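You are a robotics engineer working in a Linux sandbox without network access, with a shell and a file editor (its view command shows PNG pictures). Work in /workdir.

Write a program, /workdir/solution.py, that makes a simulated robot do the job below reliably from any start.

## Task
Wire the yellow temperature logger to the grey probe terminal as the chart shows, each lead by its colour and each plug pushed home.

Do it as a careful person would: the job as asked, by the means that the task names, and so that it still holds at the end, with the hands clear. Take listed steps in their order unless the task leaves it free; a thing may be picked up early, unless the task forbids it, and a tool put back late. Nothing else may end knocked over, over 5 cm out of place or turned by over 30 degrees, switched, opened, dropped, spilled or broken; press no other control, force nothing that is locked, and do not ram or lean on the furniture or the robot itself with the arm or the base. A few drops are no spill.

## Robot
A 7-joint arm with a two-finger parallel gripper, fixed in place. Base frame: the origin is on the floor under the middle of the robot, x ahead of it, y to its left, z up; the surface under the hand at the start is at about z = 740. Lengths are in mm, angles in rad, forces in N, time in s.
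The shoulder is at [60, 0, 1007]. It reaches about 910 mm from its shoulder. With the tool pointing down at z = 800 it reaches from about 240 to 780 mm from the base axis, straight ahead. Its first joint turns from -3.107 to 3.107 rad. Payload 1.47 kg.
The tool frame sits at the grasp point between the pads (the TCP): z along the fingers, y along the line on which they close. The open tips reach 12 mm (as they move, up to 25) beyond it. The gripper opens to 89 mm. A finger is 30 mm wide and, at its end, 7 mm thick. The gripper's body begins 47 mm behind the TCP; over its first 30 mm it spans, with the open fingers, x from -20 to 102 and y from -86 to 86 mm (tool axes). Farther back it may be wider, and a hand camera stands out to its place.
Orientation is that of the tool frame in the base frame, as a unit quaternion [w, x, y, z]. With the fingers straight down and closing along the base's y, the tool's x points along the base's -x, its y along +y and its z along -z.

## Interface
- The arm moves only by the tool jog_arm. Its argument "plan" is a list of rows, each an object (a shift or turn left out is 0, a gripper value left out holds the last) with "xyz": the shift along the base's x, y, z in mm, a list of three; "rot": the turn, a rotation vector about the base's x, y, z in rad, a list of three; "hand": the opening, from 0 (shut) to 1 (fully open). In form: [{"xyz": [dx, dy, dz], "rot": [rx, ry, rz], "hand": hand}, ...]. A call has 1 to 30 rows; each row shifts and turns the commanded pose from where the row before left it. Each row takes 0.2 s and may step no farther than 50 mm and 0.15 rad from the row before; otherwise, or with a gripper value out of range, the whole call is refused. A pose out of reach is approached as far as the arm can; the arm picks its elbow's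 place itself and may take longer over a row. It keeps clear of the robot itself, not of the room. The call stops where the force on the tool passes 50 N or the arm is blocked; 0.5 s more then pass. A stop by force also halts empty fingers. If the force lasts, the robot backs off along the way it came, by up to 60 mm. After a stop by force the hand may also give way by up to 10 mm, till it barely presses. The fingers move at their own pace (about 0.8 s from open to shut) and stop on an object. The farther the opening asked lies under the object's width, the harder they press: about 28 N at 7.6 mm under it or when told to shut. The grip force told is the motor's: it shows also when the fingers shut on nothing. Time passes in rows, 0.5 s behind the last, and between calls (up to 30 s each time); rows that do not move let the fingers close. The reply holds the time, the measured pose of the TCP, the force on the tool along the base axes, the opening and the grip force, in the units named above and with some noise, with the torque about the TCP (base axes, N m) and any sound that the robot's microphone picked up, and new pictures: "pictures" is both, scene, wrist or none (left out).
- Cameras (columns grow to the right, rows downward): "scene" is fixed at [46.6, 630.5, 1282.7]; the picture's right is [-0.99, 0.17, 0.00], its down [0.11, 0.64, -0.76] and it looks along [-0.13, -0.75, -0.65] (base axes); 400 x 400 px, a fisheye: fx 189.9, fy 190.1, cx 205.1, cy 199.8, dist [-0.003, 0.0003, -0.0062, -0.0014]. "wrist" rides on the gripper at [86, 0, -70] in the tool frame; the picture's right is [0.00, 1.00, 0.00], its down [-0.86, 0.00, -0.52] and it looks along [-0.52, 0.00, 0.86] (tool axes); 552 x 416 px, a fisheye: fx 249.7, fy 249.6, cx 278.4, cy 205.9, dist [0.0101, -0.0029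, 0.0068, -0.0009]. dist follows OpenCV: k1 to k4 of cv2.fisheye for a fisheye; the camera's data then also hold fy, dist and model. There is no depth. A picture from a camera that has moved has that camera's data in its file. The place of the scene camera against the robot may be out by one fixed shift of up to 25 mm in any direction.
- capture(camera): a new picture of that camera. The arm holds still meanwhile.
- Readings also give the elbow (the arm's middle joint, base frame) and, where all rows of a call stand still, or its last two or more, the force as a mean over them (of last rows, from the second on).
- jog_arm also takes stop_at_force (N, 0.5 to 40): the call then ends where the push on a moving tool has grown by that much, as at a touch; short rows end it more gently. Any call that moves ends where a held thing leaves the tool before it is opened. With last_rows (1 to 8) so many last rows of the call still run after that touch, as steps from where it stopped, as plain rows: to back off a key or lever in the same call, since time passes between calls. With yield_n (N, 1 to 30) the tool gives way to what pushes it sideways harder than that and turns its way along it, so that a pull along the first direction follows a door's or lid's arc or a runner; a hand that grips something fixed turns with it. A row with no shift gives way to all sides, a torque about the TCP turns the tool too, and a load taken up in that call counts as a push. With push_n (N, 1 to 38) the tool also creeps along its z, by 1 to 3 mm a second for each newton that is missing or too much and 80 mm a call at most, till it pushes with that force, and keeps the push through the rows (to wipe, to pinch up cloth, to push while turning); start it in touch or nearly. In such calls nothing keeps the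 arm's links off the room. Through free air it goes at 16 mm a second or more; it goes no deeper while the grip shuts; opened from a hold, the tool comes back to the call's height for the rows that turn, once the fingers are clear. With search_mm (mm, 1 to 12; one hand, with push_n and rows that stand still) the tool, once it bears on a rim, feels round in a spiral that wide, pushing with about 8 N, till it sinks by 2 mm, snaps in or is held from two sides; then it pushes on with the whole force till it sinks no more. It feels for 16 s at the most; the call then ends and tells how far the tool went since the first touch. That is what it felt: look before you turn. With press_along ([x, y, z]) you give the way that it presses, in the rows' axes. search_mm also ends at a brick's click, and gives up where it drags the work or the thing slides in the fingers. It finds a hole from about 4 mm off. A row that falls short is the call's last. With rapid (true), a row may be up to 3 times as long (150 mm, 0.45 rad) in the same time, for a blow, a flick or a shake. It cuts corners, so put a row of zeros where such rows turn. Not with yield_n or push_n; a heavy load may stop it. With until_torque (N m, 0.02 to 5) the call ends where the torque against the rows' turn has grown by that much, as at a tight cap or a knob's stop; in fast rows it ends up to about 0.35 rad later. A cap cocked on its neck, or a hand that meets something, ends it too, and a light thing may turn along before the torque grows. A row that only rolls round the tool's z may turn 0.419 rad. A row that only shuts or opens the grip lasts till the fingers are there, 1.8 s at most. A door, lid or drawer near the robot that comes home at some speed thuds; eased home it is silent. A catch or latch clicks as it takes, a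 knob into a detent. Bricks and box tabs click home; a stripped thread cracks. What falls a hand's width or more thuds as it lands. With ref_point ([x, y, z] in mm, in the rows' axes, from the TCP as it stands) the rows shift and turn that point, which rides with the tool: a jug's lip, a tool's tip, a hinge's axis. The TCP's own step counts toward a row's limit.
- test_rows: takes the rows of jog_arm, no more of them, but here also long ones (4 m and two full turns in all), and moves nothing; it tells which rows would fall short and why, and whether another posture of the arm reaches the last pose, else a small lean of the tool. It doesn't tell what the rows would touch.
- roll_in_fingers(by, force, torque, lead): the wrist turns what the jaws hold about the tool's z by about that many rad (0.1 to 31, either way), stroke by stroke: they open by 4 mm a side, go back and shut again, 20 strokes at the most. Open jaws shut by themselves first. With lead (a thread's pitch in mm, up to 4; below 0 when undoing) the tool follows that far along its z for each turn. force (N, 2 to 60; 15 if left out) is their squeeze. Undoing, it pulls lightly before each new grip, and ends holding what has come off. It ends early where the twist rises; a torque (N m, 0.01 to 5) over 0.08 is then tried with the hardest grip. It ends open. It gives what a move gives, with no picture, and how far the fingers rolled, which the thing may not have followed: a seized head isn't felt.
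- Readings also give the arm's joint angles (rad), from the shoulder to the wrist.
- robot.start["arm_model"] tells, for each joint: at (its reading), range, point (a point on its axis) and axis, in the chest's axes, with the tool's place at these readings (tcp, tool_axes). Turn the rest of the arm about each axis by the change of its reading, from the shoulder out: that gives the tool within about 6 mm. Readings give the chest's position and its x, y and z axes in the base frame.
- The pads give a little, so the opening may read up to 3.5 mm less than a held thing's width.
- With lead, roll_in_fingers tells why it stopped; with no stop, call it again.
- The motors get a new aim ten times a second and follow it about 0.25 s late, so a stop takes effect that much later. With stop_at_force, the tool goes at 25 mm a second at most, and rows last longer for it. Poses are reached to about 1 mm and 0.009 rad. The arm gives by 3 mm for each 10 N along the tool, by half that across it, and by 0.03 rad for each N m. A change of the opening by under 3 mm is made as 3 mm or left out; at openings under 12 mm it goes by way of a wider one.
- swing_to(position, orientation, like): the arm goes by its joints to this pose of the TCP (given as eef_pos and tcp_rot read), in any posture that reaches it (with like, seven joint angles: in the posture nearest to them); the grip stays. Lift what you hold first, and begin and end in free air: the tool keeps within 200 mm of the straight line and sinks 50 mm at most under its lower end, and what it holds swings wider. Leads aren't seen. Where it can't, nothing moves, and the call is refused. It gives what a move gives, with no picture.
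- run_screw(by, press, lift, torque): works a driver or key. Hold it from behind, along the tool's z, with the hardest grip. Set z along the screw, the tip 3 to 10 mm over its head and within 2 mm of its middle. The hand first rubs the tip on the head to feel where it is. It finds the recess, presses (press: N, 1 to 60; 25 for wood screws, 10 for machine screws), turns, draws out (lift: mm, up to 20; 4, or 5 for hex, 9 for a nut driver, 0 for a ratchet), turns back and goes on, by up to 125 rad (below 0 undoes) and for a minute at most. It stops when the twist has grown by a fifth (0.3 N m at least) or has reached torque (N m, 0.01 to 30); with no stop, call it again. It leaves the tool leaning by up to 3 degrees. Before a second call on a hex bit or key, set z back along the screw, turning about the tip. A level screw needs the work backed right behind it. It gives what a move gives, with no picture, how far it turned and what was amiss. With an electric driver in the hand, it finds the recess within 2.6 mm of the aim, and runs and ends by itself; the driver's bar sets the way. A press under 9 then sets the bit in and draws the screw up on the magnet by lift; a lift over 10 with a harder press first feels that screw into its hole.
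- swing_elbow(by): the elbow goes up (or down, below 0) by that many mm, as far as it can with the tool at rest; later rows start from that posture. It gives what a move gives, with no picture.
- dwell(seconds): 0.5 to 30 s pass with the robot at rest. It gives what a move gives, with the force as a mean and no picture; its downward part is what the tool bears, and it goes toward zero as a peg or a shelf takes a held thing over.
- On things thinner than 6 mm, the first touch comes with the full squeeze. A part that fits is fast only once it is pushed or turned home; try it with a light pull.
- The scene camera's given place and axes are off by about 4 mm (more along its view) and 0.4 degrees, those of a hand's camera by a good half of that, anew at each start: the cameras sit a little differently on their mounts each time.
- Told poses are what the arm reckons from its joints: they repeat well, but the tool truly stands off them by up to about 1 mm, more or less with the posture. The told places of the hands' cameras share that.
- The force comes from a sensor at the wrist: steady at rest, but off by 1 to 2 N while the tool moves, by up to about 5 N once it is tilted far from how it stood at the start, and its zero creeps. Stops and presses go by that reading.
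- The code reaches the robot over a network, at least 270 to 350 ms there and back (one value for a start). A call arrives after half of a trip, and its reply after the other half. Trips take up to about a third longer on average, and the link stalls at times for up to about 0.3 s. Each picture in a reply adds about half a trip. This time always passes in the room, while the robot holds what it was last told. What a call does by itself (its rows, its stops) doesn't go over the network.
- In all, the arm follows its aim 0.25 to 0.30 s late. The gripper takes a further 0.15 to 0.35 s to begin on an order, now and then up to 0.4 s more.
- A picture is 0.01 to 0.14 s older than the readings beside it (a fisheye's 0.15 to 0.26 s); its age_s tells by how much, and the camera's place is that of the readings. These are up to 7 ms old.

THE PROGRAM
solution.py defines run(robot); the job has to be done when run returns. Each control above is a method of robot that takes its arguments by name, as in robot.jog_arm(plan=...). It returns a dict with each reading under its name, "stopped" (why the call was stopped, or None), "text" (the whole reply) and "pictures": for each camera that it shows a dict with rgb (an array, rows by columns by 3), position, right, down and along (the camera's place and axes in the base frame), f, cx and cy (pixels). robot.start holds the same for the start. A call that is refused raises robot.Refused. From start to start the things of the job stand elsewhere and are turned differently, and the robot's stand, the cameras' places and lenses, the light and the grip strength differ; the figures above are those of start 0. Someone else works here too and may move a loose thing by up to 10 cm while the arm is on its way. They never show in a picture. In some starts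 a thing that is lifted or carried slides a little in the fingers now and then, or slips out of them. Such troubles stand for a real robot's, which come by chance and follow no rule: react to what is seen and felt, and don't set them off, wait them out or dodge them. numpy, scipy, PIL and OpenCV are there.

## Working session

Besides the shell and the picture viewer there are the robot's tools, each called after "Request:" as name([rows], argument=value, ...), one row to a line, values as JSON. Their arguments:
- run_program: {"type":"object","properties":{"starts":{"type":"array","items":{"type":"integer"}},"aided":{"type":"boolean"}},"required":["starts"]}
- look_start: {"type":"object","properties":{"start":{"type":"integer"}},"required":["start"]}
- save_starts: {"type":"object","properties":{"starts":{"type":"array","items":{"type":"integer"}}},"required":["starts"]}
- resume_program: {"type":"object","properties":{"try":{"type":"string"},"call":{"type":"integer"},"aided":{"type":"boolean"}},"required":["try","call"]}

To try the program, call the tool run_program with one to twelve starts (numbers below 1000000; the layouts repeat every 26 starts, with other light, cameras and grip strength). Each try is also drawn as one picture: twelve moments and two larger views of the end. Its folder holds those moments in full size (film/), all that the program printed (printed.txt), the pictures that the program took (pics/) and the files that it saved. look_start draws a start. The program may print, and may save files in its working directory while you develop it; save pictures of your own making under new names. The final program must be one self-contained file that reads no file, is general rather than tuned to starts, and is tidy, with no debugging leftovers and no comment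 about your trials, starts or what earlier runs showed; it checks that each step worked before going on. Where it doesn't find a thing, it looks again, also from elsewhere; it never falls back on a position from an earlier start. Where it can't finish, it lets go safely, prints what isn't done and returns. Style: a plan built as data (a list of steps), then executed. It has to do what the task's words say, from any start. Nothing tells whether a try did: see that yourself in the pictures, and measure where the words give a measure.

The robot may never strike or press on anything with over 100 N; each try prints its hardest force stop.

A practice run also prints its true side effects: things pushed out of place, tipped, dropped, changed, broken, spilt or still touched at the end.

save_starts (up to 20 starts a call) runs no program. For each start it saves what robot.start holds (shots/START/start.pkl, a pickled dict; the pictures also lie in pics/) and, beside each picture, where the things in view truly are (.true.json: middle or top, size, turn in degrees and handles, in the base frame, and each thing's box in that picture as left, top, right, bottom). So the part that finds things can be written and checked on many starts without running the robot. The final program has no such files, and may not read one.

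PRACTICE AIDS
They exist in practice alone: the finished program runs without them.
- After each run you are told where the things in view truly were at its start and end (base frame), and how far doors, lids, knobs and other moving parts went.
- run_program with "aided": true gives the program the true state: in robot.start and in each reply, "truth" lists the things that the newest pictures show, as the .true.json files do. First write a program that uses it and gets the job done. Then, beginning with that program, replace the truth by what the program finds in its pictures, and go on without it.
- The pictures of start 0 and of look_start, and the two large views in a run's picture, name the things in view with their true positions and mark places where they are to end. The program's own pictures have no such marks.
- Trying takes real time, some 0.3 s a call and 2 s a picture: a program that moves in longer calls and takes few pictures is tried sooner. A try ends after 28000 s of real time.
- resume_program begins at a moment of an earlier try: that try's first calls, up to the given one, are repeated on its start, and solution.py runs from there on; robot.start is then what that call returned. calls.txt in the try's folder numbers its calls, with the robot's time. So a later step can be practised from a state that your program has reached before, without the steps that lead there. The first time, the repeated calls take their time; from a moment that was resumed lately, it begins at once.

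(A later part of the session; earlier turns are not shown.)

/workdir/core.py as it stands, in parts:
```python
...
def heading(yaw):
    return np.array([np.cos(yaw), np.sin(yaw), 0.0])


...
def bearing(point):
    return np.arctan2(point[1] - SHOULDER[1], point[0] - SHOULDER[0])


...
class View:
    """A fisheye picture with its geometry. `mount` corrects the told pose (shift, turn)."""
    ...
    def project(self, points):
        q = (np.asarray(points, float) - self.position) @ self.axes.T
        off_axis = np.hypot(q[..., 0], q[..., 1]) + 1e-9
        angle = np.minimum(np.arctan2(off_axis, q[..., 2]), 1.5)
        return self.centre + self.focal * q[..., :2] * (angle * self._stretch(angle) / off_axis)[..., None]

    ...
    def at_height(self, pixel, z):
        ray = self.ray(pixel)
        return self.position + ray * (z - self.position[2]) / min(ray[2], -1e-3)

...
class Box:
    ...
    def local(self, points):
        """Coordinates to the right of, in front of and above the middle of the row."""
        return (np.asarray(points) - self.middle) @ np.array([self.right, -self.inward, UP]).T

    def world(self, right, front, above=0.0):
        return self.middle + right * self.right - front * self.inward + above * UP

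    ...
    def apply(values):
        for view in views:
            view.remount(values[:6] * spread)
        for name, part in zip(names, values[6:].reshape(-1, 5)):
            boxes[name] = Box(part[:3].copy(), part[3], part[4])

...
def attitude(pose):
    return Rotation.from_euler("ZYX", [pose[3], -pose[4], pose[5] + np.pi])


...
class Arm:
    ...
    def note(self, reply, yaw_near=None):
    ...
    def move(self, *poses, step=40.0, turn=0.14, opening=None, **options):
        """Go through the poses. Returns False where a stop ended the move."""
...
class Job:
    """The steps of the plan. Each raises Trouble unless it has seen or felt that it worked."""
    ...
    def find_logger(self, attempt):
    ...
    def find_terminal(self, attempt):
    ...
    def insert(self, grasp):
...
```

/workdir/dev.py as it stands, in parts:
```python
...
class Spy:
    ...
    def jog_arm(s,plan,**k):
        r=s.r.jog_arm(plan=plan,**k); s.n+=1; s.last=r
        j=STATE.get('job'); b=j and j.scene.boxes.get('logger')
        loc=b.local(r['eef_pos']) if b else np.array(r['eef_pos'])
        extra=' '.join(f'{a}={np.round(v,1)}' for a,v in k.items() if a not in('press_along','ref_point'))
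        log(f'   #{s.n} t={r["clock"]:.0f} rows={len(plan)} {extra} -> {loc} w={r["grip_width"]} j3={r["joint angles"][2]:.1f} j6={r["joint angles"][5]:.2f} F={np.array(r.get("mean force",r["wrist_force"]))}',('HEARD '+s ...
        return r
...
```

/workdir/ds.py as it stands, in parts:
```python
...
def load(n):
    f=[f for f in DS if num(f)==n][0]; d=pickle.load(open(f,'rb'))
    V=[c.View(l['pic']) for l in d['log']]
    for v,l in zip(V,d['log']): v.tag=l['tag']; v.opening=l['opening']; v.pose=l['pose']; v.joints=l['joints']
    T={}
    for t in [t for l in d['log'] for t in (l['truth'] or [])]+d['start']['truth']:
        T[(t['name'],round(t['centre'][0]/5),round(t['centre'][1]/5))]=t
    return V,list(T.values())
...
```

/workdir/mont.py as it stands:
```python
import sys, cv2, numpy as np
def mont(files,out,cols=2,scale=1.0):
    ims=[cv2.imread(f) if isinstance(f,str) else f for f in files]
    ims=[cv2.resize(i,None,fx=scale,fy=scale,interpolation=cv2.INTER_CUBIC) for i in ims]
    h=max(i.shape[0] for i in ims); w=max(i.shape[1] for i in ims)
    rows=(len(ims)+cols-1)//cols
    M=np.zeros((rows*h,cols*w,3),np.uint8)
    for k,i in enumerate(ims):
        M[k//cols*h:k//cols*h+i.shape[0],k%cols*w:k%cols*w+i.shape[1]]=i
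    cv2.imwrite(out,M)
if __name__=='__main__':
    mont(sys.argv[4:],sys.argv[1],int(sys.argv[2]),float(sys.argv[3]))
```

View /workdir/runs/017_start109/film.png

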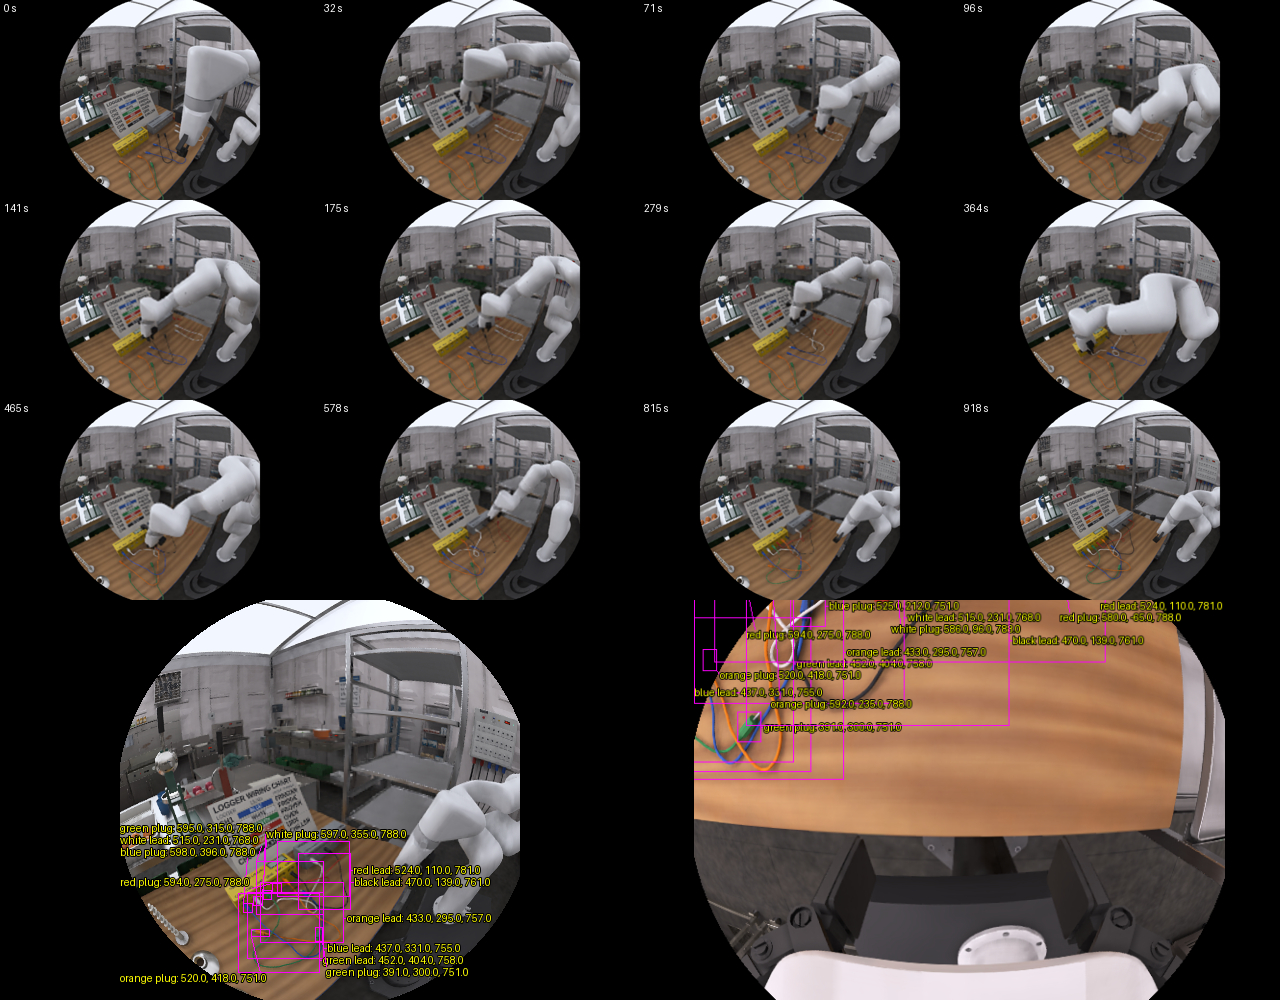

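```bash
cd /workdir && cat > lg.sh <<'E'
cut -c1-210 "$@" | sed -e 's/stopped in row/row/; s/: the force on the tool changed by as much as was as.*/ force/; s/stop_at_force/saf/; s/rows=/r/; s/End(colour=//; s/  */ /g'
E
for r in 109 112 113; do echo == $r; sh lg.sh runs/017_start$r/log.txt | awk '/^insert/{p=1} /^(wire_one|set_down|choose)/{p=0} p' | grep -v 'w=22.. j3' | sed -e 's/j3=[^ ]* //' | awk '/^insert/{n++} n>=1 && n<=5' | grep -v 'r[345] ->.*w=14' | cut -c1-130 | if [ $r = 109 ]; then tail -n +16; else head -42; fi; done
```

```text
== 109
 #110 t=275 r8 push_n=18 yield_n=1 -> [199.4 20. 20.2] w=14.4 j6=0.60 F=[-11.8 -0.4 2.3] HEARD snap 
insert real=423 [white at [309.7 104.2] yaw -1.20 pitch 0.0 open 25.5 clutter 0 score 1.32 cost -867 -> logger1]
 #134 t=336 r16 saf=3 -> [-61.4 29.9 19. ] w=14.4 j6=1.09 F=[-0.1 -0.1 -1. ] STOP row 10 force
 #135 t=345 r2 push_n=9 search_mm=5 -> [-60.8 19. 18.8] w=14.4 j6=1.14 F=[-6.7 -0.2 -0.1] HEARD snap STOP row 2: it sank and bears
 #136 t=348 r8 push_n=18 yield_n=1 -> [-61.1 17. 18.7] w=14.4 j6=1.16 F=[-15.3 -1.3 2.2] 
push_from_behind real=455 'white', box='logger', index=1, home=False) 14.4
 #139 t=354 r3 -> [-58.6 46.6 23.4] w=8.8 j6=1.05 F=[0.2 1.7 0.3] 
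 #140 t=356 r8 push_n=22 yield_n=1 -> [-60.6 41.1 24.9] w=8.8 j6=1.12 F=[-16.5 -0.1 3.6] 
 #141 t=359 r8 push_n=27 yield_n=1 -> [-60.6 41. 25. ] w=8.8 j6=1.12 F=[-25.9 0.1 1.5] 
 #142 t=361 r8 push_n=32 yield_n=1 -> [-60.8 40.9 25. ] w=8.8 j6=1.13 F=[-31.6 0.1 1.4] 
 #143 t=364 r8 push_n=38 yield_n=1 -> [-60.6 40.8 25.1] w=8.8 j6=1.13 F=[-37. 0.6 1.4] 
 #144 t=366 r8 push_n=38 yield_n=1 -> [-60.6 41. 25. ] w=8.8 j6=1.12 F=[-38. 1. 0.2] 
 #145 t=368 r3 -> [-60.1 41.7 25.5] w=8.8 j6=1.09 F=[-21.3 5.6 -5.7] 
!! push_from_behind: the plug did not snap home
!! insert: the plug did not snap home
insert real=539 [blue at [ 30.2 110.6] yaw 0.36 pitch 0.2 open 21.5 clutter 4 score 1.31 cost 152 -> logger0]
 #169 t=421 r16 saf=3 -> [-101.1 31.4 20.3] w=14.4 j6=0.85 F=[ 0.5 -0.6 -0.6] STOP row 13 force
 #170 t=423 r8 push_n=18 yield_n=1 -> [-101.1 20.5 20.9] w=14.8 j6=0.91 F=[-11.7 -2.4 2. ] HEARD snap 
== 112
insert real=110 [black at [171.9 48. ] yaw -0.08 pitch 0.38 open 21.5 clutter 0 score 1.29 cost 116 -> logger5]
 #46 t=93 r17 saf=3 -> [99.1 37.1 22.8] w=14.3 j6=0.16 F=[0. 0.1 0.3] STOP row 11 force
 #47 t=96 r2 push_n=9 search_mm=5 -> [99.2 31. 22.2] w=14.3 j6=0.19 F=[-5.3 -0.3 1.6] STOP row 2: it sank and bears again, or is h
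 #48 t=98 r8 push_n=18 yield_n=1 -> [99. 30. 21.5] w=14.3 j6=0.24 F=[-15.4 -0.4 3.5] 
push_from_behind real=136 'black', box='logger', index=5, home=False) 14.3
 #51 t=105 r3 -> [100.6 45.1 25.8] w=9.9 j6=0.67 F=[0.1 0.1 0.3] 
 #52 t=108 r8 push_n=22 yield_n=1 -> [100.8 15.2 29.4] w=7.7 j6=0.73 F=[-4.2 -0.1 2.6] 
 #53 t=110 r8 push_n=27 yield_n=1 -> [100.8 15.1 29.3] w=7.7 j6=0.73 F=[-23.1 -0.8 4.3] 
 #54 t=113 r8 push_n=32 yield_n=1 -> [100.9 15.5 29.1] w=7.7 j6=0.71 F=[-31.5 -0.2 1.3] 
 #55 t=115 r8 push_n=38 yield_n=1 -> [101. 16.1 28.7] w=7.7 j6=0.67 F=[-35.4 -0.3 3.2] 
 #56 t=118 r8 push_n=38 yield_n=1 -> [100.8 16.4 28.4] w=7.9 j6=0.65 F=[-35.3 0. 3.6] STOP row 8: the arm was blocked (hand on som
 #57 t=120 r3 -> [100.9 23.9 27.9] w=7.9 j6=0.62 F=[0.4 0.1 0.3] 
!! push_from_behind: the plug did not snap home
!! insert: the plug did not snap home
insert real=219 [orange at [-82.4 135.5] yaw -0.43 pitch 0.0 open 25.5 clutter 0 score 1.32 cost 132 -> logger4]
 #83 t=176 r17 saf=3 -> [59.9 24.9 18.4] w=14.3 j6=0.76 F=[ 1.7 0.3 -0.8] STOP row 16 force
 #84 t=178 r8 push_n=18 yield_n=1 -> [59.8 16.7 18.4] w=14.3 j6=0.79 F=[-11.5 -1.4 2.9] HEARD snap 
insert real=325 [orange at [-18.1 84.4] yaw 0.32 pitch 0.2 open 25.5 clutter 0 score 1.32 cost -924 -> terminal5]
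 #108 t=241 r18 saf=3 -> [400. 32.4 20.7] w=14.3 j6=0.46 F=[ 0.3 -0.4 0.5] STOP row 12 force
 #109 t=258 r2 push_n=9 search_mm=5 -> [401. 25.1 20. ] w=14.3 j6=0.53 F=[-7.5 -0.9 0.3] [4.9, -0.9, -0.8]
 #110 t=261 r8 push_n=18 yield_n=1 -> [399. 24.6 19.4] w=14.3 j6=0.47 F=[-16.7 3.5 0.9] 
push_from_behind real=372 'orange', box='terminal', index=np.int64(5), home=False) 14.3
 #113 t=267 r3 -> [400.2 44.1 27.1] w=9.7 j6=0.68 F=[-0.6 0.4 1.7] STOP row 2: the held thing left the tool; the commanded pose is
 #114 t=270 r8 push_n=22 yield_n=1 -> [400.2 14.8 28.2] w=9.9 j6=0.77 F=[-9.2 1.1 4.2] 
 #115 t=273 r8 push_n=27 yield_n=1 -> [399.9 14.9 28.3] w=7.7 j6=0.76 F=[-25.2 0. 1.9] 
 #116 t=276 r8 push_n=32 yield_n=1 -> [399.9 15.3 28.1] w=7.7 j6=0.74 F=[-31.5 0.3 1.7] 
 #117 t=278 r8 push_n=38 yield_n=1 -> [400.1 15.3 27.8] w=7.7 j6=0.72 F=[-36.3 -0.3 2.8] 
 #118 t=281 r8 push_n=38 yield_n=1 -> [400.1 15.7 27.5] w=7.7 j6=0.70 F=[-36.7 -1. 2.4] 
 #119 t=282 r3 -> [400.1 16.2 27.5] w=7.9 j6=0.68 F=[-27. -2. -8.6] 
!! push_from_behind: the plug did not snap home
!! insert: the plug did not snap home
insert real=495 [black at [205.1 61.4] yaw 0.25 pitch 0.38 open 25.5 clutter 0 score 1.28 cost 70 -> logger5]
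 #153 t=348 r20 saf=3 -> [98.5 49.2 31. ] w=14.3 j6=1.19 F=[-0.2 0. 1.4] STOP row 3 force
 #154 t=363 r2 push_n=9 search_mm=5 -> [103.7 37. 41.2] w=14.3 j6=1.17 F=[-7.1 -0.3 2.4] [0.3, -5.9, 8.7]
 #156 t=366 r14 saf=3 -> [103.9 42.4 29.6] w=14.3 j6=1.16 F=[-0.6 -0.6 2.1] STOP row 3 force
 #157 t=380 r2 push_n=9 search_mm=5 -> [112.4 37.1 36.9] w=14.3 j6=1.12 F=[-7.5 -1.1 1.8] [0.1, -8.0, 6.6]
 #159 t=384 r13 saf=3 -> [101. 37. 18.7] w=14.3 j6=1.12 F=[-0.4 -0.4 0.8] STOP row 9 force
 #160 t=402 r2 push_n=9 search_mm=5 -> [98.2 31.8 16.7] w=14.3 j6=1.12 F=[-7.8 -1.3 1.4] [4.8, 2.9, -2.4]
 #161 t=404 r8 push_n=18 yield_n=1 -> [100.9 31.5 16.8] w=14.3 j6=1.06 F=[-16.1 -5. 1.1] 
push_from_behind real=631 'black', box='logger', index=5, home=False) 14.3
 #164 t=411 r3 -> [100.8 47.6 22. ] w=13.2 j6=1.31 F=[ 0.3 -0.3 0.5] 
 #165 t=413 r8 push_n=22 yield_n=1 -> [101.8 36.5 23. ] w=3.3 j6=1.31 F=[-6. -1.1 1.6] STOP row 4: the held thing left the tool; t
== 113
insert real=126 [blue at [61.1 36.5] yaw -0.30 pitch 0.38 open 25.5 clutter 0 score 1.31 cost 25 -> terminal1]
 #53 t=120 r17 saf=3 -> [240.1 34.7 21.9] w=14.4 j6=0.24 F=[-0.6 -0.3 -0.4] STOP row 14 force
 #54 t=122 r8 push_n=18 yield_n=1 -> [240.1 29.5 20.1] w=14.4 j6=0.28 F=[ -8.7 -10.1 1.6] 
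push_from_behind real=148 'blue', box='terminal', index=np.int64(1), home=False) 14.4
 #57 t=129 r3 -> [240.9 46.9 26.7] w=8.7 j6=0.78 F=[-0.6 -0.5 1.1] STOP row 2: the held thing left the tool; the commanded pose is
 #58 t=131 r8 push_n=22 yield_n=1 -> [240.2 14.8 28.1] w=8.7 j6=0.87 F=[-4.1 -4.7 2.8] 
 #59 t=134 r8 push_n=27 yield_n=1 -> [240.2 15.1 27.7] w=8.7 j6=0.84 F=[-16.9 -18.6 3. ] 
 #60 t=136 r8 push_n=32 yield_n=1 -> [240.1 15.4 27.6] w=8.7 j6=0.83 F=[-21.2 -23.4 1.5] 
 #61 t=138 r8 push_n=38 yield_n=1 -> [240.1 15.8 27.2] w=9.1 j6=0.80 F=[-24.4 -26.6 2. ] 
 #62 t=141 r8 push_n=38 yield_n=1 -> [240. 16.1 27. ] w=9.1 j6=0.78 F=[-24.4 -26.9 2.5] 
 #63 t=142 r3 -> [240.1 16.3 26.8] w=9.1 j6=0.76 F=[-20.2 -19.2 -7.2] 
 #64 t=144 r3 -> [245.4 16.5 26.9] w=21.3 j6=0.76 F=[-17.7 -22.8 -6.1] 
!! push_from_behind: the plug did not snap home
!! insert: the plug did not snap home
insert real=233 [orange at [-90.9 101.4] yaw -0.56 pitch 0.2 open 25.5 clutter 0 score 1.31 cost 94 -> logger4]
 #87 t=194 r17 saf=3 -> [59.5 32. 20.3] w=14.4 j6=0.80 F=[-0.4 0.2 -0.5] STOP row 13 force
 #88 t=211 r2 push_n=9 search_mm=5 -> [58.7 25.7 21. ] w=14.4 j6=0.87 F=[-4.5 -6.8 -0.7] [2.3, 3.7, 0.6]
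 #89 t=214 r8 push_n=18 yield_n=1 -> [58. 21.5 20.3] w=14.4 j6=0.89 F=[-10.4 -11.1 0.6] HEARD snap 
insert real=362 [blue at [237.6 31.4] yaw 0.01 pitch 0.38 open 25.5 clutter 0 score 1.23 cost 29 -> terminal1]
 #129 t=293 r5 -> [240.3 50. 52. ] w=13.7 j6=0.40 F=[ 0. -0.3 -0.4] 
 #130 t=295 r4 -> [239.1 47.9 22.2] w=13.7 j6=0.35 F=[-0.2 -0.2 -0.3] 
 #131 t=298 r17 saf=3 -> [240.9 35.5 23. ] w=13.7 j6=0.37 F=[-0.6 -0.8 -0.3] STOP row 13 force
 #132 t=306 r2 push_n=9 search_mm=5 -> [240.2 22.8 29.1] w=13.7 j6=0.42 F=[-4.8 -5.7 0.3] STOP row 2: it sank and bears again, or 
 #133 t=309 r8 push_n=18 yield_n=1 -> [240.1 22.8 28.7] w=13.7 j6=0.41 F=[-10.3 -12.2 1.8] 
 #134 t=311 r3 -> [240.1 22.8 28.5] w=21.7 j6=0.41 F=[-0.4 -0.6 -0.4] 
push_from_behind real=399 'blue', box='terminal', index=np.int64(1), home=False) 13.7
 #135 t=313 r6 -> [241.4 47.2 24.8] w=21.7 j6=0.87 F=[-0.2 0. -0.7] 
 #136 t=315 r3 -> [241.4 47.2 24.7] w=8.7 j6=0.87 F=[-0.1 -0.2 -0.5] 
 #137 t=318 r8 push_n=22 yield_n=1 -> [241. 14.7 24. ] w=8.7 j6=0.97 F=[-4.4 -6.4 2.5] 
 #138 t=320 r8 push_n=27 yield_n=1 -> [240.9 14.8 23.7] w=8.7 j6=0.96 F=[-16.8 -18.9 1.9] 
 #139 t=322 r8 push_n=32 yield_n=1 -> [240.8 14.7 23.8] w=8.7 j6=0.96 F=[-21.4 -23. 0.9] 
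 #140 t=325 r8 push_n=38 yield_n=1 -> [240.8 14.7 23.8] w=8.7 j6=0.96 F=[-25.5 -27.6 1.4] 
 #141 t=327 r8 push_n=38 yield_n=1 -> [241.1 15. 23.6] w=8.7 j6=0.94 F=[-25.8 -27.8 0. ] 
 #142 t=329 r3 -> [241.3 15.3 23.5] w=8.4 j6=0.91 F=[-16.6 -14.3 -6.9] 
 #143 t=331 r3 -> [246.9 15.5 23.7] w=20.9 j6=0.91 F=[-14.5 -18.3 -5.4] 
!! push_from_behind: the plug did not snap home
!! insert: the plug did not snap home
insert real=476 [white at [312. 106.6] yaw -0.16 pitch 0.2 open 21.5 clutter 9 score 1.32 cost 245 -> terminal0]
 #166 t=382 r18 saf=3 -> [200.2 30. 20.9] w=14.4 j6=0.61 F=[-0.7 0.6 -0.9] STOP row 16 force
 #167 t=384 r8 push_n=18 yield_n=1 -> [200.1 20.5 21. ] w=14.4 j6=0.67 F=[-7.6 -8.9 2.2] HEARD snap 
insert real=717 [orange at [-5.2 55.4] yaw 0.50 pitch 0.38 open 25.5 clutter 0 score 1.32 cost -905 -> terminal5]
!! insert: the arm did not get to [476. 349. 844.]: row 3: the arm was blocked (forearm on something outside); the commanded pose 
```

```bash
cd /workdir && cat > rl.py <<'E'
from tl import *
import core as c, dbg
np.set_printoptions(suppress=True,precision=1,linewidth=200)
def rl(run):
    d=pickle.load(open(glob.glob(f'runs/{run}*/log.pkl')[0],'rb')); S=[pickle.loads(s) for s in d['snaps'] or []]
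    V=[]
    for p in d['pics']:
        v=c.View(p['pic'],S[-1]['mount'] if S else np.zeros(6)); v.__dict__.update({k:p[k] for k in('n','truth','pose','opening','where')}); V.append(v)
    return V,S
def bgr(v,t=None):
    im=np.ascontiguousarray(v.rgb[...,::-1].astype(np.uint8)); cv2.putText(im,f'#{v.n}' if t is None else t,(2,14),0,.5,(255,255,255)); return im
E
python3 - <<'E'
from rl import *
V,S=rl('017_start113'); l=S[0]['boxes']['logger']
print(l.local(c.SHOULDER), [(v.n,l.local(v.position).round()) for v in V if l.local(v.position)[0]>400])
R=[v for v in V if l.local(v.position)[0]>400][:3]+[V[3],V[2]]
ims=[]
for v in R:
    im=bgr(v)
    for u,col in((550,(0,0,255)),(600,(0,255,0)),(650,(255,0,0))):
        for f in range(-200,500,100):
            q=v.project(np.array([l.world(u,f,z) for z in range(-45,100,10)])).astype(np.int32); cv2.polylines(im,[q],False,col,1)
    ims.append(im)
ims.append(cv2.imread('shots/9/pics/000_scene.png'))
mont(ims,'v/a.png',3,1)
E
```

```text
[334.5 588.7 215.7] [(200, array([467.,  33., 189.])), (270, array([413., 121., 189.])), (313, array([468.,  33., 188.])), (341, array([468.,  34., 188.])), (391, array([468.,  34., 188.])), (393, array([515.,  33., 188.])), (433, array([467.,  32., 188.])), (435, array([508.,  83., 189.])), (437, array([516.,  44., 189.])), (477, array([468.,  32., 189.])), (479, array([514.,  60., 189.])), (499, array([468.,  34., 189.])), (501, array([514.,  58., 188.])), (521, array([468.,  34., 189.])), (523, array([502.,  96., 188.])), (543, array([468.,  34., 190.])), (574, array([468.,  33., 189.])), (614, array([467.,  34., 189.])), (654, array([468.,  33., 189.])), (684, array([467.,  33., 189.])), (713, array([469.,  33., 189.])), (743, array([467.,  33., 189.])), (773, array([468.,  34., 190.])),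 (803, array([467.,  34., 189.])), (833, array([468.,  34., 189.])), (863, array([468.,  32., 189.])), (893, array([468.,  33., 189.])), (923, array([467.,  33., 189.])), (953, array([468.,  33., 189.])), (983, array([467.,  33., 189.])), (1012, array([468.,  33., 189.])), (1043, array([468.,  34., 188.])), (1062, array([468.,  33., 189.])), (1081, array([470.,  33., 190.])), (1100, array([467.,  33., 190.]))]
```

View /workdir/v/a.png

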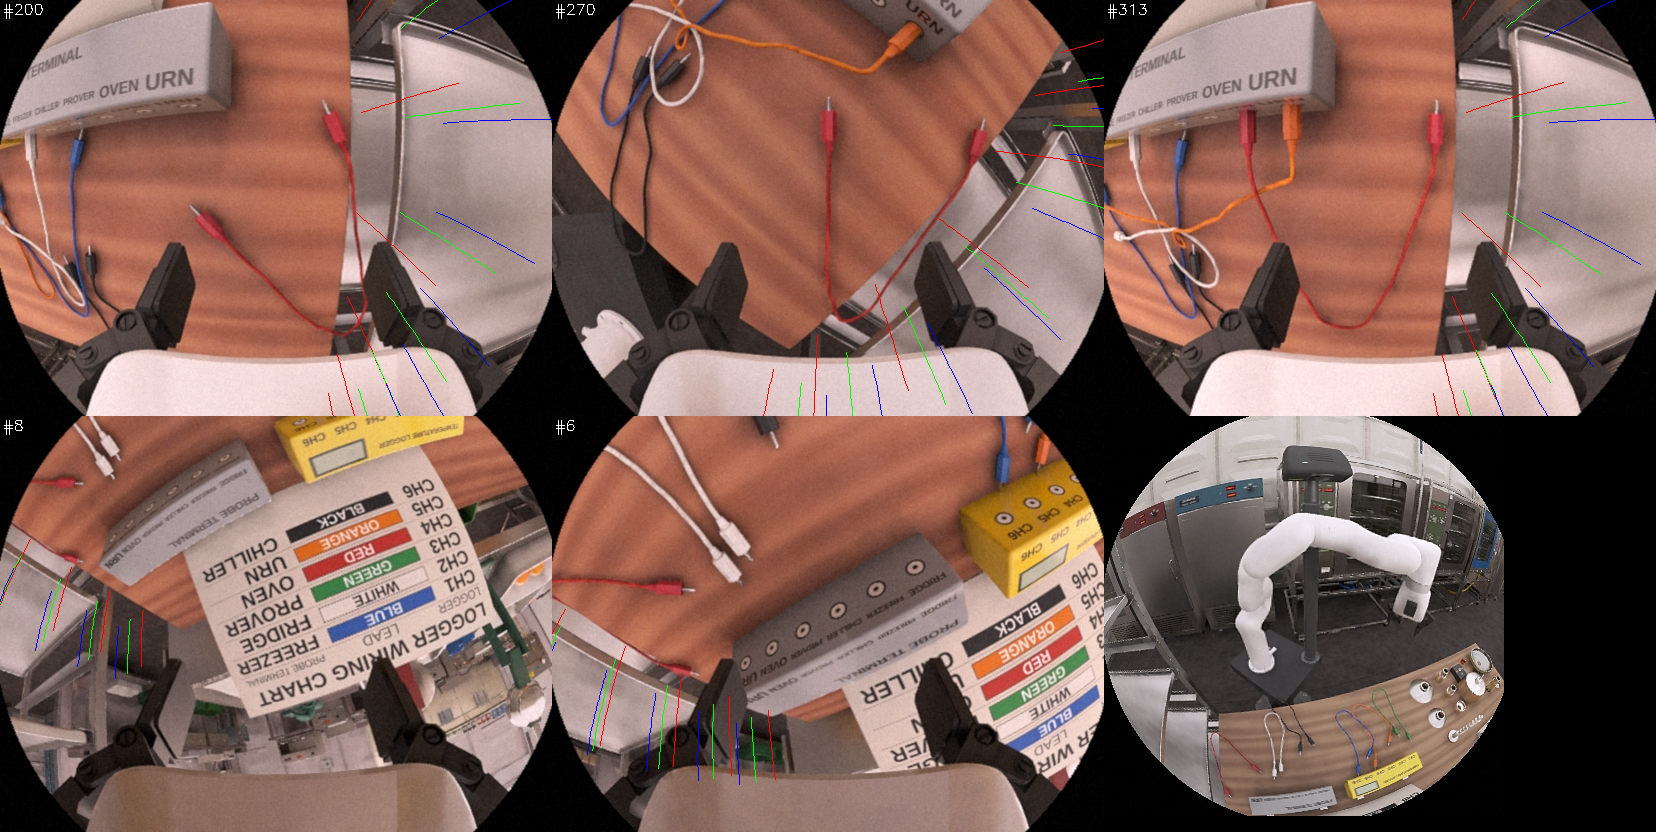

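```bash
cd /workdir && python3 - <<'E'
from rl import *
V,S=rl('017_start113'); l=S[0]['boxes']['logger']
a=[v for v in V if v.n==200][0]; b=[v for v in V if v.n==270][0]; d=[v for v in V if v.n==393][0]
print(tri([Cam(a.picture),Cam(b.picture)],[np.array([400,28.]),np.array([508,133.])]))
P,_=tri([Cam(a.picture),Cam(b.picture)],[np.array([400,28.]),np.array([508,133.])]); print(l.local(P))
for z in (P[2],):
    print([l.local(a.at_height(p,z)).round() for p in ((393,40),(396,140),(388,240))],[l.local(b.at_height(p,z)).round() for p in ((495,140),(440,225),(345,340))])
E
cat > solution.py <<'E'
import sys; sys.path.insert(0,'/workdir')
import dev, core as c, numpy as np, time
def body(robot):
    job=c.Job(robot); job.find_logger(0); job.find_terminal(0); arm=job.arm; R=robot.r
    l=job.scene.boxes['logger']
    def st(tag,r):
        arm.note(r); w=arm.pose[:3]-247*c.attitude(arm.pose).apply(c.UP); e=np.array(r['elbow'])
        print(tag,'t',r['clock'],'tcp',l.local(arm.pose[:3]),'rot',np.round(arm.pose[3:]-[l.yaw,0,0],2).tolist(),'elbow',l.local(e),'off %.0f'%((e-c.SHOULDER)@c.heading(c.bearing(w)+np.pi/2)),np.round(r['joint angles'],2).tolist(),r['stopped'])
    def swing(pose):
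        b=c.bearing(pose); q=np.roll(c.attitude(pose).as_quat(),1)
        return R.swing_to(position=pose[:3].tolist(),orientation=q.tolist(),like=[b,0.1,0,2.0,0,0.8,b-pose[3]])
    st('s',arm.reply)
    st('swing',swing(np.array([*l.world(120,190,200),l.yaw,0,0])))
    for u in (-190,0,190,390,0,390,-190):
        st('swing',swing(np.array([*l.world(u,165,90),l.yaw,0.3,0])))
    for u in (0,190,390,0,390,-190,390):
        arm.move(np.array([*l.world(u,165,90),l.yaw,0.3,0])); st('jog',arm.reply)
        r=R.swing_elbow(by=200); st('  elbow',r)
    print(r['text'])
    for p in (0.0,0.15):
      for u in (-190,390,-190,390):
        arm.move(np.array([*l.world(u,165,90),l.yaw,p,0])); st('jog',arm.reply)
    r=R.jog_arm(plan=[{}]*2,push_n=2,yield_n=1); print(r['text'])
def run(robot): dev.run(robot,body)
E
```

```text
(array([706.9, 317.9, 761.3]), [array([4.7, 3.9]), array([-0.7, -4.9])])
[589.6 -85.5 -30. ]
[array([580., -76., -30.]), array([581.,  25., -30.]), array([581., 124., -30.])] [array([590., -63., -30.]), array([598.,  63., -30.]), array([623., 236., -30.])]
```

Request:
run_program(starts=[113])

```text
start 113: the program ran to its end; ended at 97 s after 37 calls; force stops 0; side effects: none; picture: runs/018_start113/film.png
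truly, at the start (base frame, mm): blue lead middle [121.0, 511.0, 750.0]; blue plug middle [174.0, 602.0, 753.0], turned -86.0 degrees; blue plug middle [249.0, 597.0, 753.0], turned -61.0 degrees; white lead middle [295.0, 279.0, 750.0]; white plug middle [382.0, 372.0, 753.0], turned -52.0 degrees; white plug middle [411.0, 366.0, 753.0], turned -53.0 degrees; green lead middle [-32.0, 588.0, 749.0]; green plug middle [49.0, 721.0, 753.0], turned -36.0 degrees; green plug middle [52.0, 666.0, 753.0], turned -34.0 degrees; red lead middle [483.0, 171.0, 740.0]; red plug middle [438.0, 307.0, 753.0], turned -2.0 degrees; red plug middle [588.0, 293.0, 754.0], turned -16.0 degrees; orange lead middle [61.0, 555.0, 749.0]; orange plug middle [92.0, 649.0, 753.0], turned -75.0 degrees; orange plug middle [203.0, 641.0, 753.0], turned -66.0 degrees; black lead middle [204.0, 270.0, 749.0]
truly, at the end (base frame, mm): blue lead middle [121.0, 511.0, 750.0]; blue plug middle [174.0, 602.0, 753.0], turned -86.0 degrees; blue plug middle [249.0, 597.0, 753.0], turned -61.0 degrees; white lead middle [295.0, 279.0, 750.0]; white plug middle [382.0, 372.0, 753.0], turned -52.0 degrees; white plug middle [411.0, 366.0, 753.0], turned -53.0 degrees; green lead middle [-32.0, 588.0, 749.0]; green plug middle [49.0, 721.0, 753.0], turned -36.0 degrees; green plug middle [52.0, 666.0, 753.0], turned -34.0 degrees; red lead middle [483.0, 171.0, 740.0]; red plug middle [438.0, 307.0, 753.0], turned -2.0 degrees; red plug middle [588.0, 293.0, 754.0], turned -16.0 degrees; orange lead middle [61.0, 555.0, 749.0]; orange plug middle [92.0, 649.0, 753.0], turned -75.0 degrees; orange plug middle [203.0, 641.0, 753.0], turned -66.0 degrees; black lead middle [204.0, 270.0, 749.0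]
, 1.05] None
  elbow t 55.1 tcp [-189.5  165.3   90.4] rot [0.0, 0.3, -0.0] elbow [143.3 480.2 415.9] off 14 [1.9, 0.67, -0.18, 1.42, -0.18, 0.88, 1.05] None
jog t 60.0 tcp [388.7 165.6  90.4] rot [-0.0, 0.3, -0.0] elbow [384.8 593.8 513. ] off -49 [1.48, -0.23, -0.82, 2.6, -0.29, 0.42, 0.07] None
  elbow t 61.2 tcp [388.8 165.7  90.5] rot [-0.01, 0.3, 0.0] elbow [384.7 594.  511.9] off -49 [1.48, -0.23, -0.82, 2.6, -0.29, 0.42, 0.07] None
clock: 61.2
eef_pos: [390.2, 275.1, 878.6]
tcp_rot: [-0.059, 0.908, 0.391, 0.137]
wrist_force: [-0.1, -0.1, -0.2]
ft_torque: [0.03, 0.0, -0.01]
grip_width: 88.9
grip_force: 0.0
joint angles: [1.477, -0.227, -0.824, 2.595, -0.286, 0.417, 0.07]
elbow: [94.8, -35.0, 1300.0]
out of reach, approached as far as the arm can: row 1
chest position: [0.0, 0.0, 1007.2]
chest axes: [[1.0, 0.0, 0.0], [0.0, 1.0, 0.0], [0.0, 0.0, 1.0]]
jog t 66.1 tcp [-190.8  165.6   90.7] rot [0.0, 0.0, 0.0] elbow [125.9 449.8 374.9] off 21 [1.84, 0.84, -0.23, 1.07, 0.18, 1.24, 0.81] None
jog t 70.1 tcp [390.8 164.9  90.5] rot [-0.0, 0.0, 0.0] elbow [344.2 543.  511.9] off -2 [1.28, -0.01, -0.59, 2.33, -0.0, 0.82, -0.12] None
jog t 74.2 tcp [-189.5  165.7   90.3] rot [-0.0, -0.0, -0.0] elbow [133.2 440.2 375.9] off 10 [1.77, 0.84, -0.12, 1.07, 0.09, 1.24, 0.85] None
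jog t 78.4 tcp [389.5 163.5  90.3] rot [-0.0, -0.01, -0.0] elbow [342.  540.7 511.9] off -0 [1.2, 0.0, -0.5, 2.31, -0.0, 0.83, -0.12] None
jog t 82.5 tcp [-190.   165.4   90.3] rot [0.0, 0.15, -0.0] elbow [138.1 462.9 401. ] off 14 [1.84, 0.74, -0.15, 1.28, -0.02, 1.04, 0.93] None
jog t 87.4 tcp [389.6 164.9  90.8] rot [-0.0, 0.15, 0.0] elbow [359.3 571.  514.9] off -21 [1.33, -0.12, -0.65, 2.47, -0.08, 0.62, -0.07] None
jog t 91.6 tcp [-189.6  164.    89.5] rot [0.0, 0.15, 0.0] elbow [140.4 459.7 401. ] off 10 [1.82, 0.74, -0.12, 1.27, -0.05, 1.04, 0.94] None
jog t 95.7 tcp [390.4 164.6  89.3] rot [-0.0, 0.15, 0.0] elbow [355.2 568.2 514.9] off -16 [1.24, -0.11, -0.56, 2.47, -0.06, 0.61, -0.09] None
clock: 96.9
eef_pos: [391.8, 274.9, 875.0]
tcp_rot: [-0.031, 0.915, 0.397, 0.069]
wrist_force: [-0.1, -0.4, -0.3]
mean force: [0.02, -0.29, -0.33]
ft_torque: [0.07, 0.0, 0.0]
grip_width: 88.9
grip_force: 0.0
joint angles: [1.239, -0.101, -0.557, 2.47, -0.054, 0.607, -0.096]
elbow: [90.9, 4.9, 1302.9]
joints allow a turn about the tool's z of: [3.142, -2.967]
chest position: [0.0, 0.0, 1007.2]
chest axes: [[1.0, 0.0, 0.0], [0.0, 1.0, 0.0], [0.0, 0.0, 1.0]]
HOME 0 sim 96 real 85 calls 21 maps 0
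```

```bash
cd /workdir && head -23 runs/018_start113/printed.txt | cut -c1-200; grep -B3 -A1 'forearm' runs/017_start112/log.txt | sh lg.sh | cut -c1-150 | head -30
```

```text
s t 8.7 tcp [274.8  68.8 112.4] rot [2.54, -0.29, -0.2] elbow [301.9 521.1 505.9] off 24 [1.78, 0.12, -0.84, 2.28, 0.1, 0.43, -2.51] None
swing t 14.0 tcp [119.7 190.2 200.1] rot [0.0, -0.0, 0.0] elbow [319.5 560.5 514.9] off -1 [1.4, -0.06, -0.08, 2.04, -0.0, 1.16, 0.5] None
swing t 16.6 tcp [-188.8  163.6   91.1] rot [0.0, 0.29, -0.0] elbow [139.5 482.3 415.2] off 19 [1.93, 0.68, -0.22, 1.42, -0.14, 0.89, 1.03] None
swing t 19.3 tcp [ -1.1 164.5  90.2] rot [-0.0, 0.3, 0.0] elbow [247.5 516.9 493. ] off 12 [1.81, 0.22, -0.28, 2.12, -0.25, 0.59, 0.92] None
swing t 21.1 tcp [189.8 165.4  90.1] rot [0.0, 0.3, 0.0] elbow [326.2 564.9 515. ] off -2 [1.21, -0.08, -0.04, 2.51, -0.24, 0.44, 0.55] None
swing t 23.1 tcp [389.8 165.5  89.9] rot [0.0, 0.3, -0.0] elbow [329.5 584.  517. ] off 7 [0.54, -0.16, 0.15, 2.6, 0.15, 0.41, -0.26] None
swing t 25.5 tcp [ -1.2 165.3  90.3] rot [0.0, 0.3, 0.0] elbow [260.5 504.7 493.9] off -6 [1.52, 0.22, 0.02, 2.11, -0.35, 0.61, 0.98] None
swing t 27.9 tcp [389.3 165.2  89.8] rot [0.0, 0.3, 0.0] elbow [329.4 584.1 516.8] off 7 [0.54, -0.16, 0.15, 2.6, 0.17, 0.41, -0.27] None
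swing t 30.7 tcp [-191.   164.9   90. ] rot [0.0, 0.3, -0.0] elbow [140.3 481.5 413.7] off 17 [1.92, 0.68, -0.2, 1.41, -0.15, 0.89, 1.04] None
jog t 32.8 tcp [  1.  164.7  89.9] rot [0.0, 0.3, 0.0] elbow [249.6 516.3 494. ] off 10 [1.79, 0.22, -0.27, 2.12, -0.25, 0.59, 0.91] None
  elbow t 34.0 tcp [  0.4 164.8  89.9] rot [0.0, 0.3, 0.0] elbow [248.8 516.9 493.8] off 11 [1.79, 0.22, -0.27, 2.12, -0.25, 0.59, 0.91] None
jog t 36.0 tcp [190.7 164.7  89.4] rot [-0.0, 0.3, 0.0] elbow [335.7 561.9 514.8] off -12 [1.57, -0.09, -0.41, 2.51, -0.31, 0.44, 0.6] None
  elbow t 37.2 tcp [190.1 164.5  89.5] rot [-0.0, 0.3, -0.0] elbow [334.9 560.9 515. ] off -11 [1.57, -0.09, -0.41, 2.51, -0.31, 0.45, 0.61] None
jog t 39.3 tcp [390.3 165.5  90.4] rot [-0.0, 0.3, 0.0] elbow [387.8 593.9 511.9] off -52 [1.51, -0.24, -0.86, 2.6, -0.3, 0.42, 0.08] None
  elbow t 40.5 tcp [390.  165.4  90.4] rot [-0.0, 0.3, -0.0] elbow [387.8 593.9 511.9] off -52 [1.51, -0.23, -0.86, 2.59, -0.3, 0.42, 0.08] None
jog t 44.3 tcp [  0.4 164.9  90.5] rot [0.0, 0.3, 0.0] elbow [247.4 518.5 493.9] off 13 [1.84, 0.22, -0.31, 2.12, -0.23, 0.59, 0.9] None
  elbow t 45.5 tcp [  0.4 164.8  90.5] rot [0.0, 0.3, 0.0] elbow [247.4 518.5 493.9] off 13 [1.84, 0.22, -0.31, 2.12, -0.23, 0.59, 0.9] None
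jog t 48.7 tcp [389.4 165.2  90.3] rot [0.0, 0.3, 0.0] elbow [385.6 593.1 512. ] off -50 [1.48, -0.23, -0.83, 2.6, -0.28, 0.42, 0.05] None
  elbow t 49.9 tcp [389.4 165.2  90.3] rot [0.0, 0.3, 0.0] elbow [385.6 593.1 512. ] off -50 [1.48, -0.23, -0.83, 2.6, -0.28, 0.42, 0.05] None
jog t 54.0 tcp [-189.6  165.4   90.3] rot [0.01, 0.3, -0.0] elbow [142.5 479.5 415.8] off 14 [1.9, 0.67, -0.18, 1.42, -0.18, 0.89, 1.05] None
  elbow t 55.1 tcp [-189.5  165.3   90.4] rot [0.0, 0.3, -0.0] elbow [143.3 480.2 415.9] off 14 [1.9, 0.67, -0.18, 1.42, -0.18, 0.88, 1.05] None
jog t 60.0 tcp [388.7 165.6  90.4] rot [-0.0, 0.3, -0.0] elbow [384.8 593.8 513. ] off -49 [1.48, -0.23, -0.82, 2.6, -0.29, 0.42, 0.07] None
  elbow t 61.2 tcp [388.8 165.7  90.5] rot [-0.01, 0.3, 0.0] elbow [384.7 594.  511.9] off -49 [1.48, -0.23, -0.82, 2.6, -0.29, 0.42, 0.07] None
check_hold real=716 [red at [387.8 94.6] yaw 0.08 pitch 0.2 open 25.5 clutter 0 score 1.32 cost 186 -> terminal4] 
 held red plug along -2.3 across 0.3 z -1.3 yaw -0.3 tilt 90
insert real=716 [red at [387.8 94.6] yaw 0.08 pitch 0.2 open 25.5 clutter 0 score 1.32 cost 186 -> terminal4]
 #202 t=483 r5 -> [355.4 90.5 47.6] w=14.3 j3=-1.5 j6=1.34 F=[ 0.2 -0.5 0.3] STOP row 4: the arm was blocked (forearm on something outside); 
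!! insert: the arm did not get to [ 542. -159. 834.]: row 4: the arm was blocked (forearm on something outside); the commanded pose is now the measure
set_down real=722 [red at [387.8 94.6] yaw 0.08 pitch 0.2 open 25.5 clutter 0 score 1.32 cost 186 -> terminal4]
 #203 t=490 r18 saf=8 -> [389.6 114.6 -10.9] w=14.3 j3=-1.6 j6=1.27 F=[ 0. -0.4 0.7] 
 #204 t=492 r3 -> [389.5 114.7 -10.9] w=25.3 j3=-1.6 j6=1.27 F=[ 0.1 -0.3 0.7] 
 #205 t=494 r6 -> [389.2 114.6 91.1] w=25.3 j3=-1.4 j6=1.41 F=[ 0.2 -0.4 0.6] 
!! wire_one_end: the arm did not get to [ 542. -159. 834.]: row 4: the arm was blocked (forearm on something outside); the commanded pose is now the m
wire_one_end real=739 3
--
 #311 picture 81
 truth red plug along 1.0 across 0.1 z 1.1 yaw 0.4 tilt 90 table 1.9
pick real=1059 [red at [477.7 104.1] yaw -0.31 pitch 0.0 open 25.5 clutter 0 score 1.32 cost -750 -> logger3]
 #312 t=725 r4 -> [472.6 125.2 89.9] w=26.0 j3=-1.4 j6=1.50 F=[ 0. -0.4 0.6] STOP row 4: the arm was blocked (forearm on something outside); 
!! pick: the arm did not get to [ 484. -277. 874.]: row 4: the arm was blocked (forearm on something outside); the commanded pose is now the measured 
set_down real=1062 [red at [477.7 104.1] yaw -0.31 pitch 0.0 open 25.5 clutter 0 score 1.32 cost -750 -> logger3]
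 #313 t=727 r3 -> [472.9 125.3 89.7] w=31.9 j3=-1.4 j6=1.50 F=[-0.1 -0.4 0.6] 
!! wire_one_end: the arm did not get to [ 484. -277. 874.]: row 4: the arm was blocked (forearm on something outside); the commanded pose is now the m
wire_one_end real=1063 1
--
 #333 picture 91
 truth red plug along 1.1 across -0.1 z 1.1 yaw 0.5 tilt 90 table 1.9
pick real=1100 [red at [478. 104.] yaw -0.31 pitch 0.0 open 25.5 clutter 0 score 1.32 cost -750 -> logger3]
 #334 t=760 r4 -> [462.8 130.5 89.5] w=25.5 j3=-1.4 j6=1.51 F=[ 0.2 -0.5 0.6] STOP row 4: the arm was blocked (forearm on something outside); 
!! pick: the arm did not get to [ 484. -278. 875.]: row 4: the arm was blocked (forearm on something outside); the commanded pose is now the measured 
set_down real=1103 [red at [478. 104.] yaw -0.31 pitch 0.0 open 25.5 clutter 0 score 1.32 cost -750 -> logger3]
 #335 t=762 r3 -> [463. 130.5 89.5] w=31.7 j3=-1.4 j6=1.51 F=[ 0.2 -0.4 0.6] 
!! wire_one_end: the arm did not get to [ 484. -278. 875.]: row 4: the arm was blocked (forearm on something outside); the commanded pose is now the m
```

```bash
cd /workdir && python3 - <<'E'
from rl import *
V,S=rl('017_start104'); W,_=rl('017_start109')
mont([bgr(v) for v in V[3:8]+W[3:5]+W[5:7]],'v/a.png',3,1)
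E
```

```text
(no output)
```

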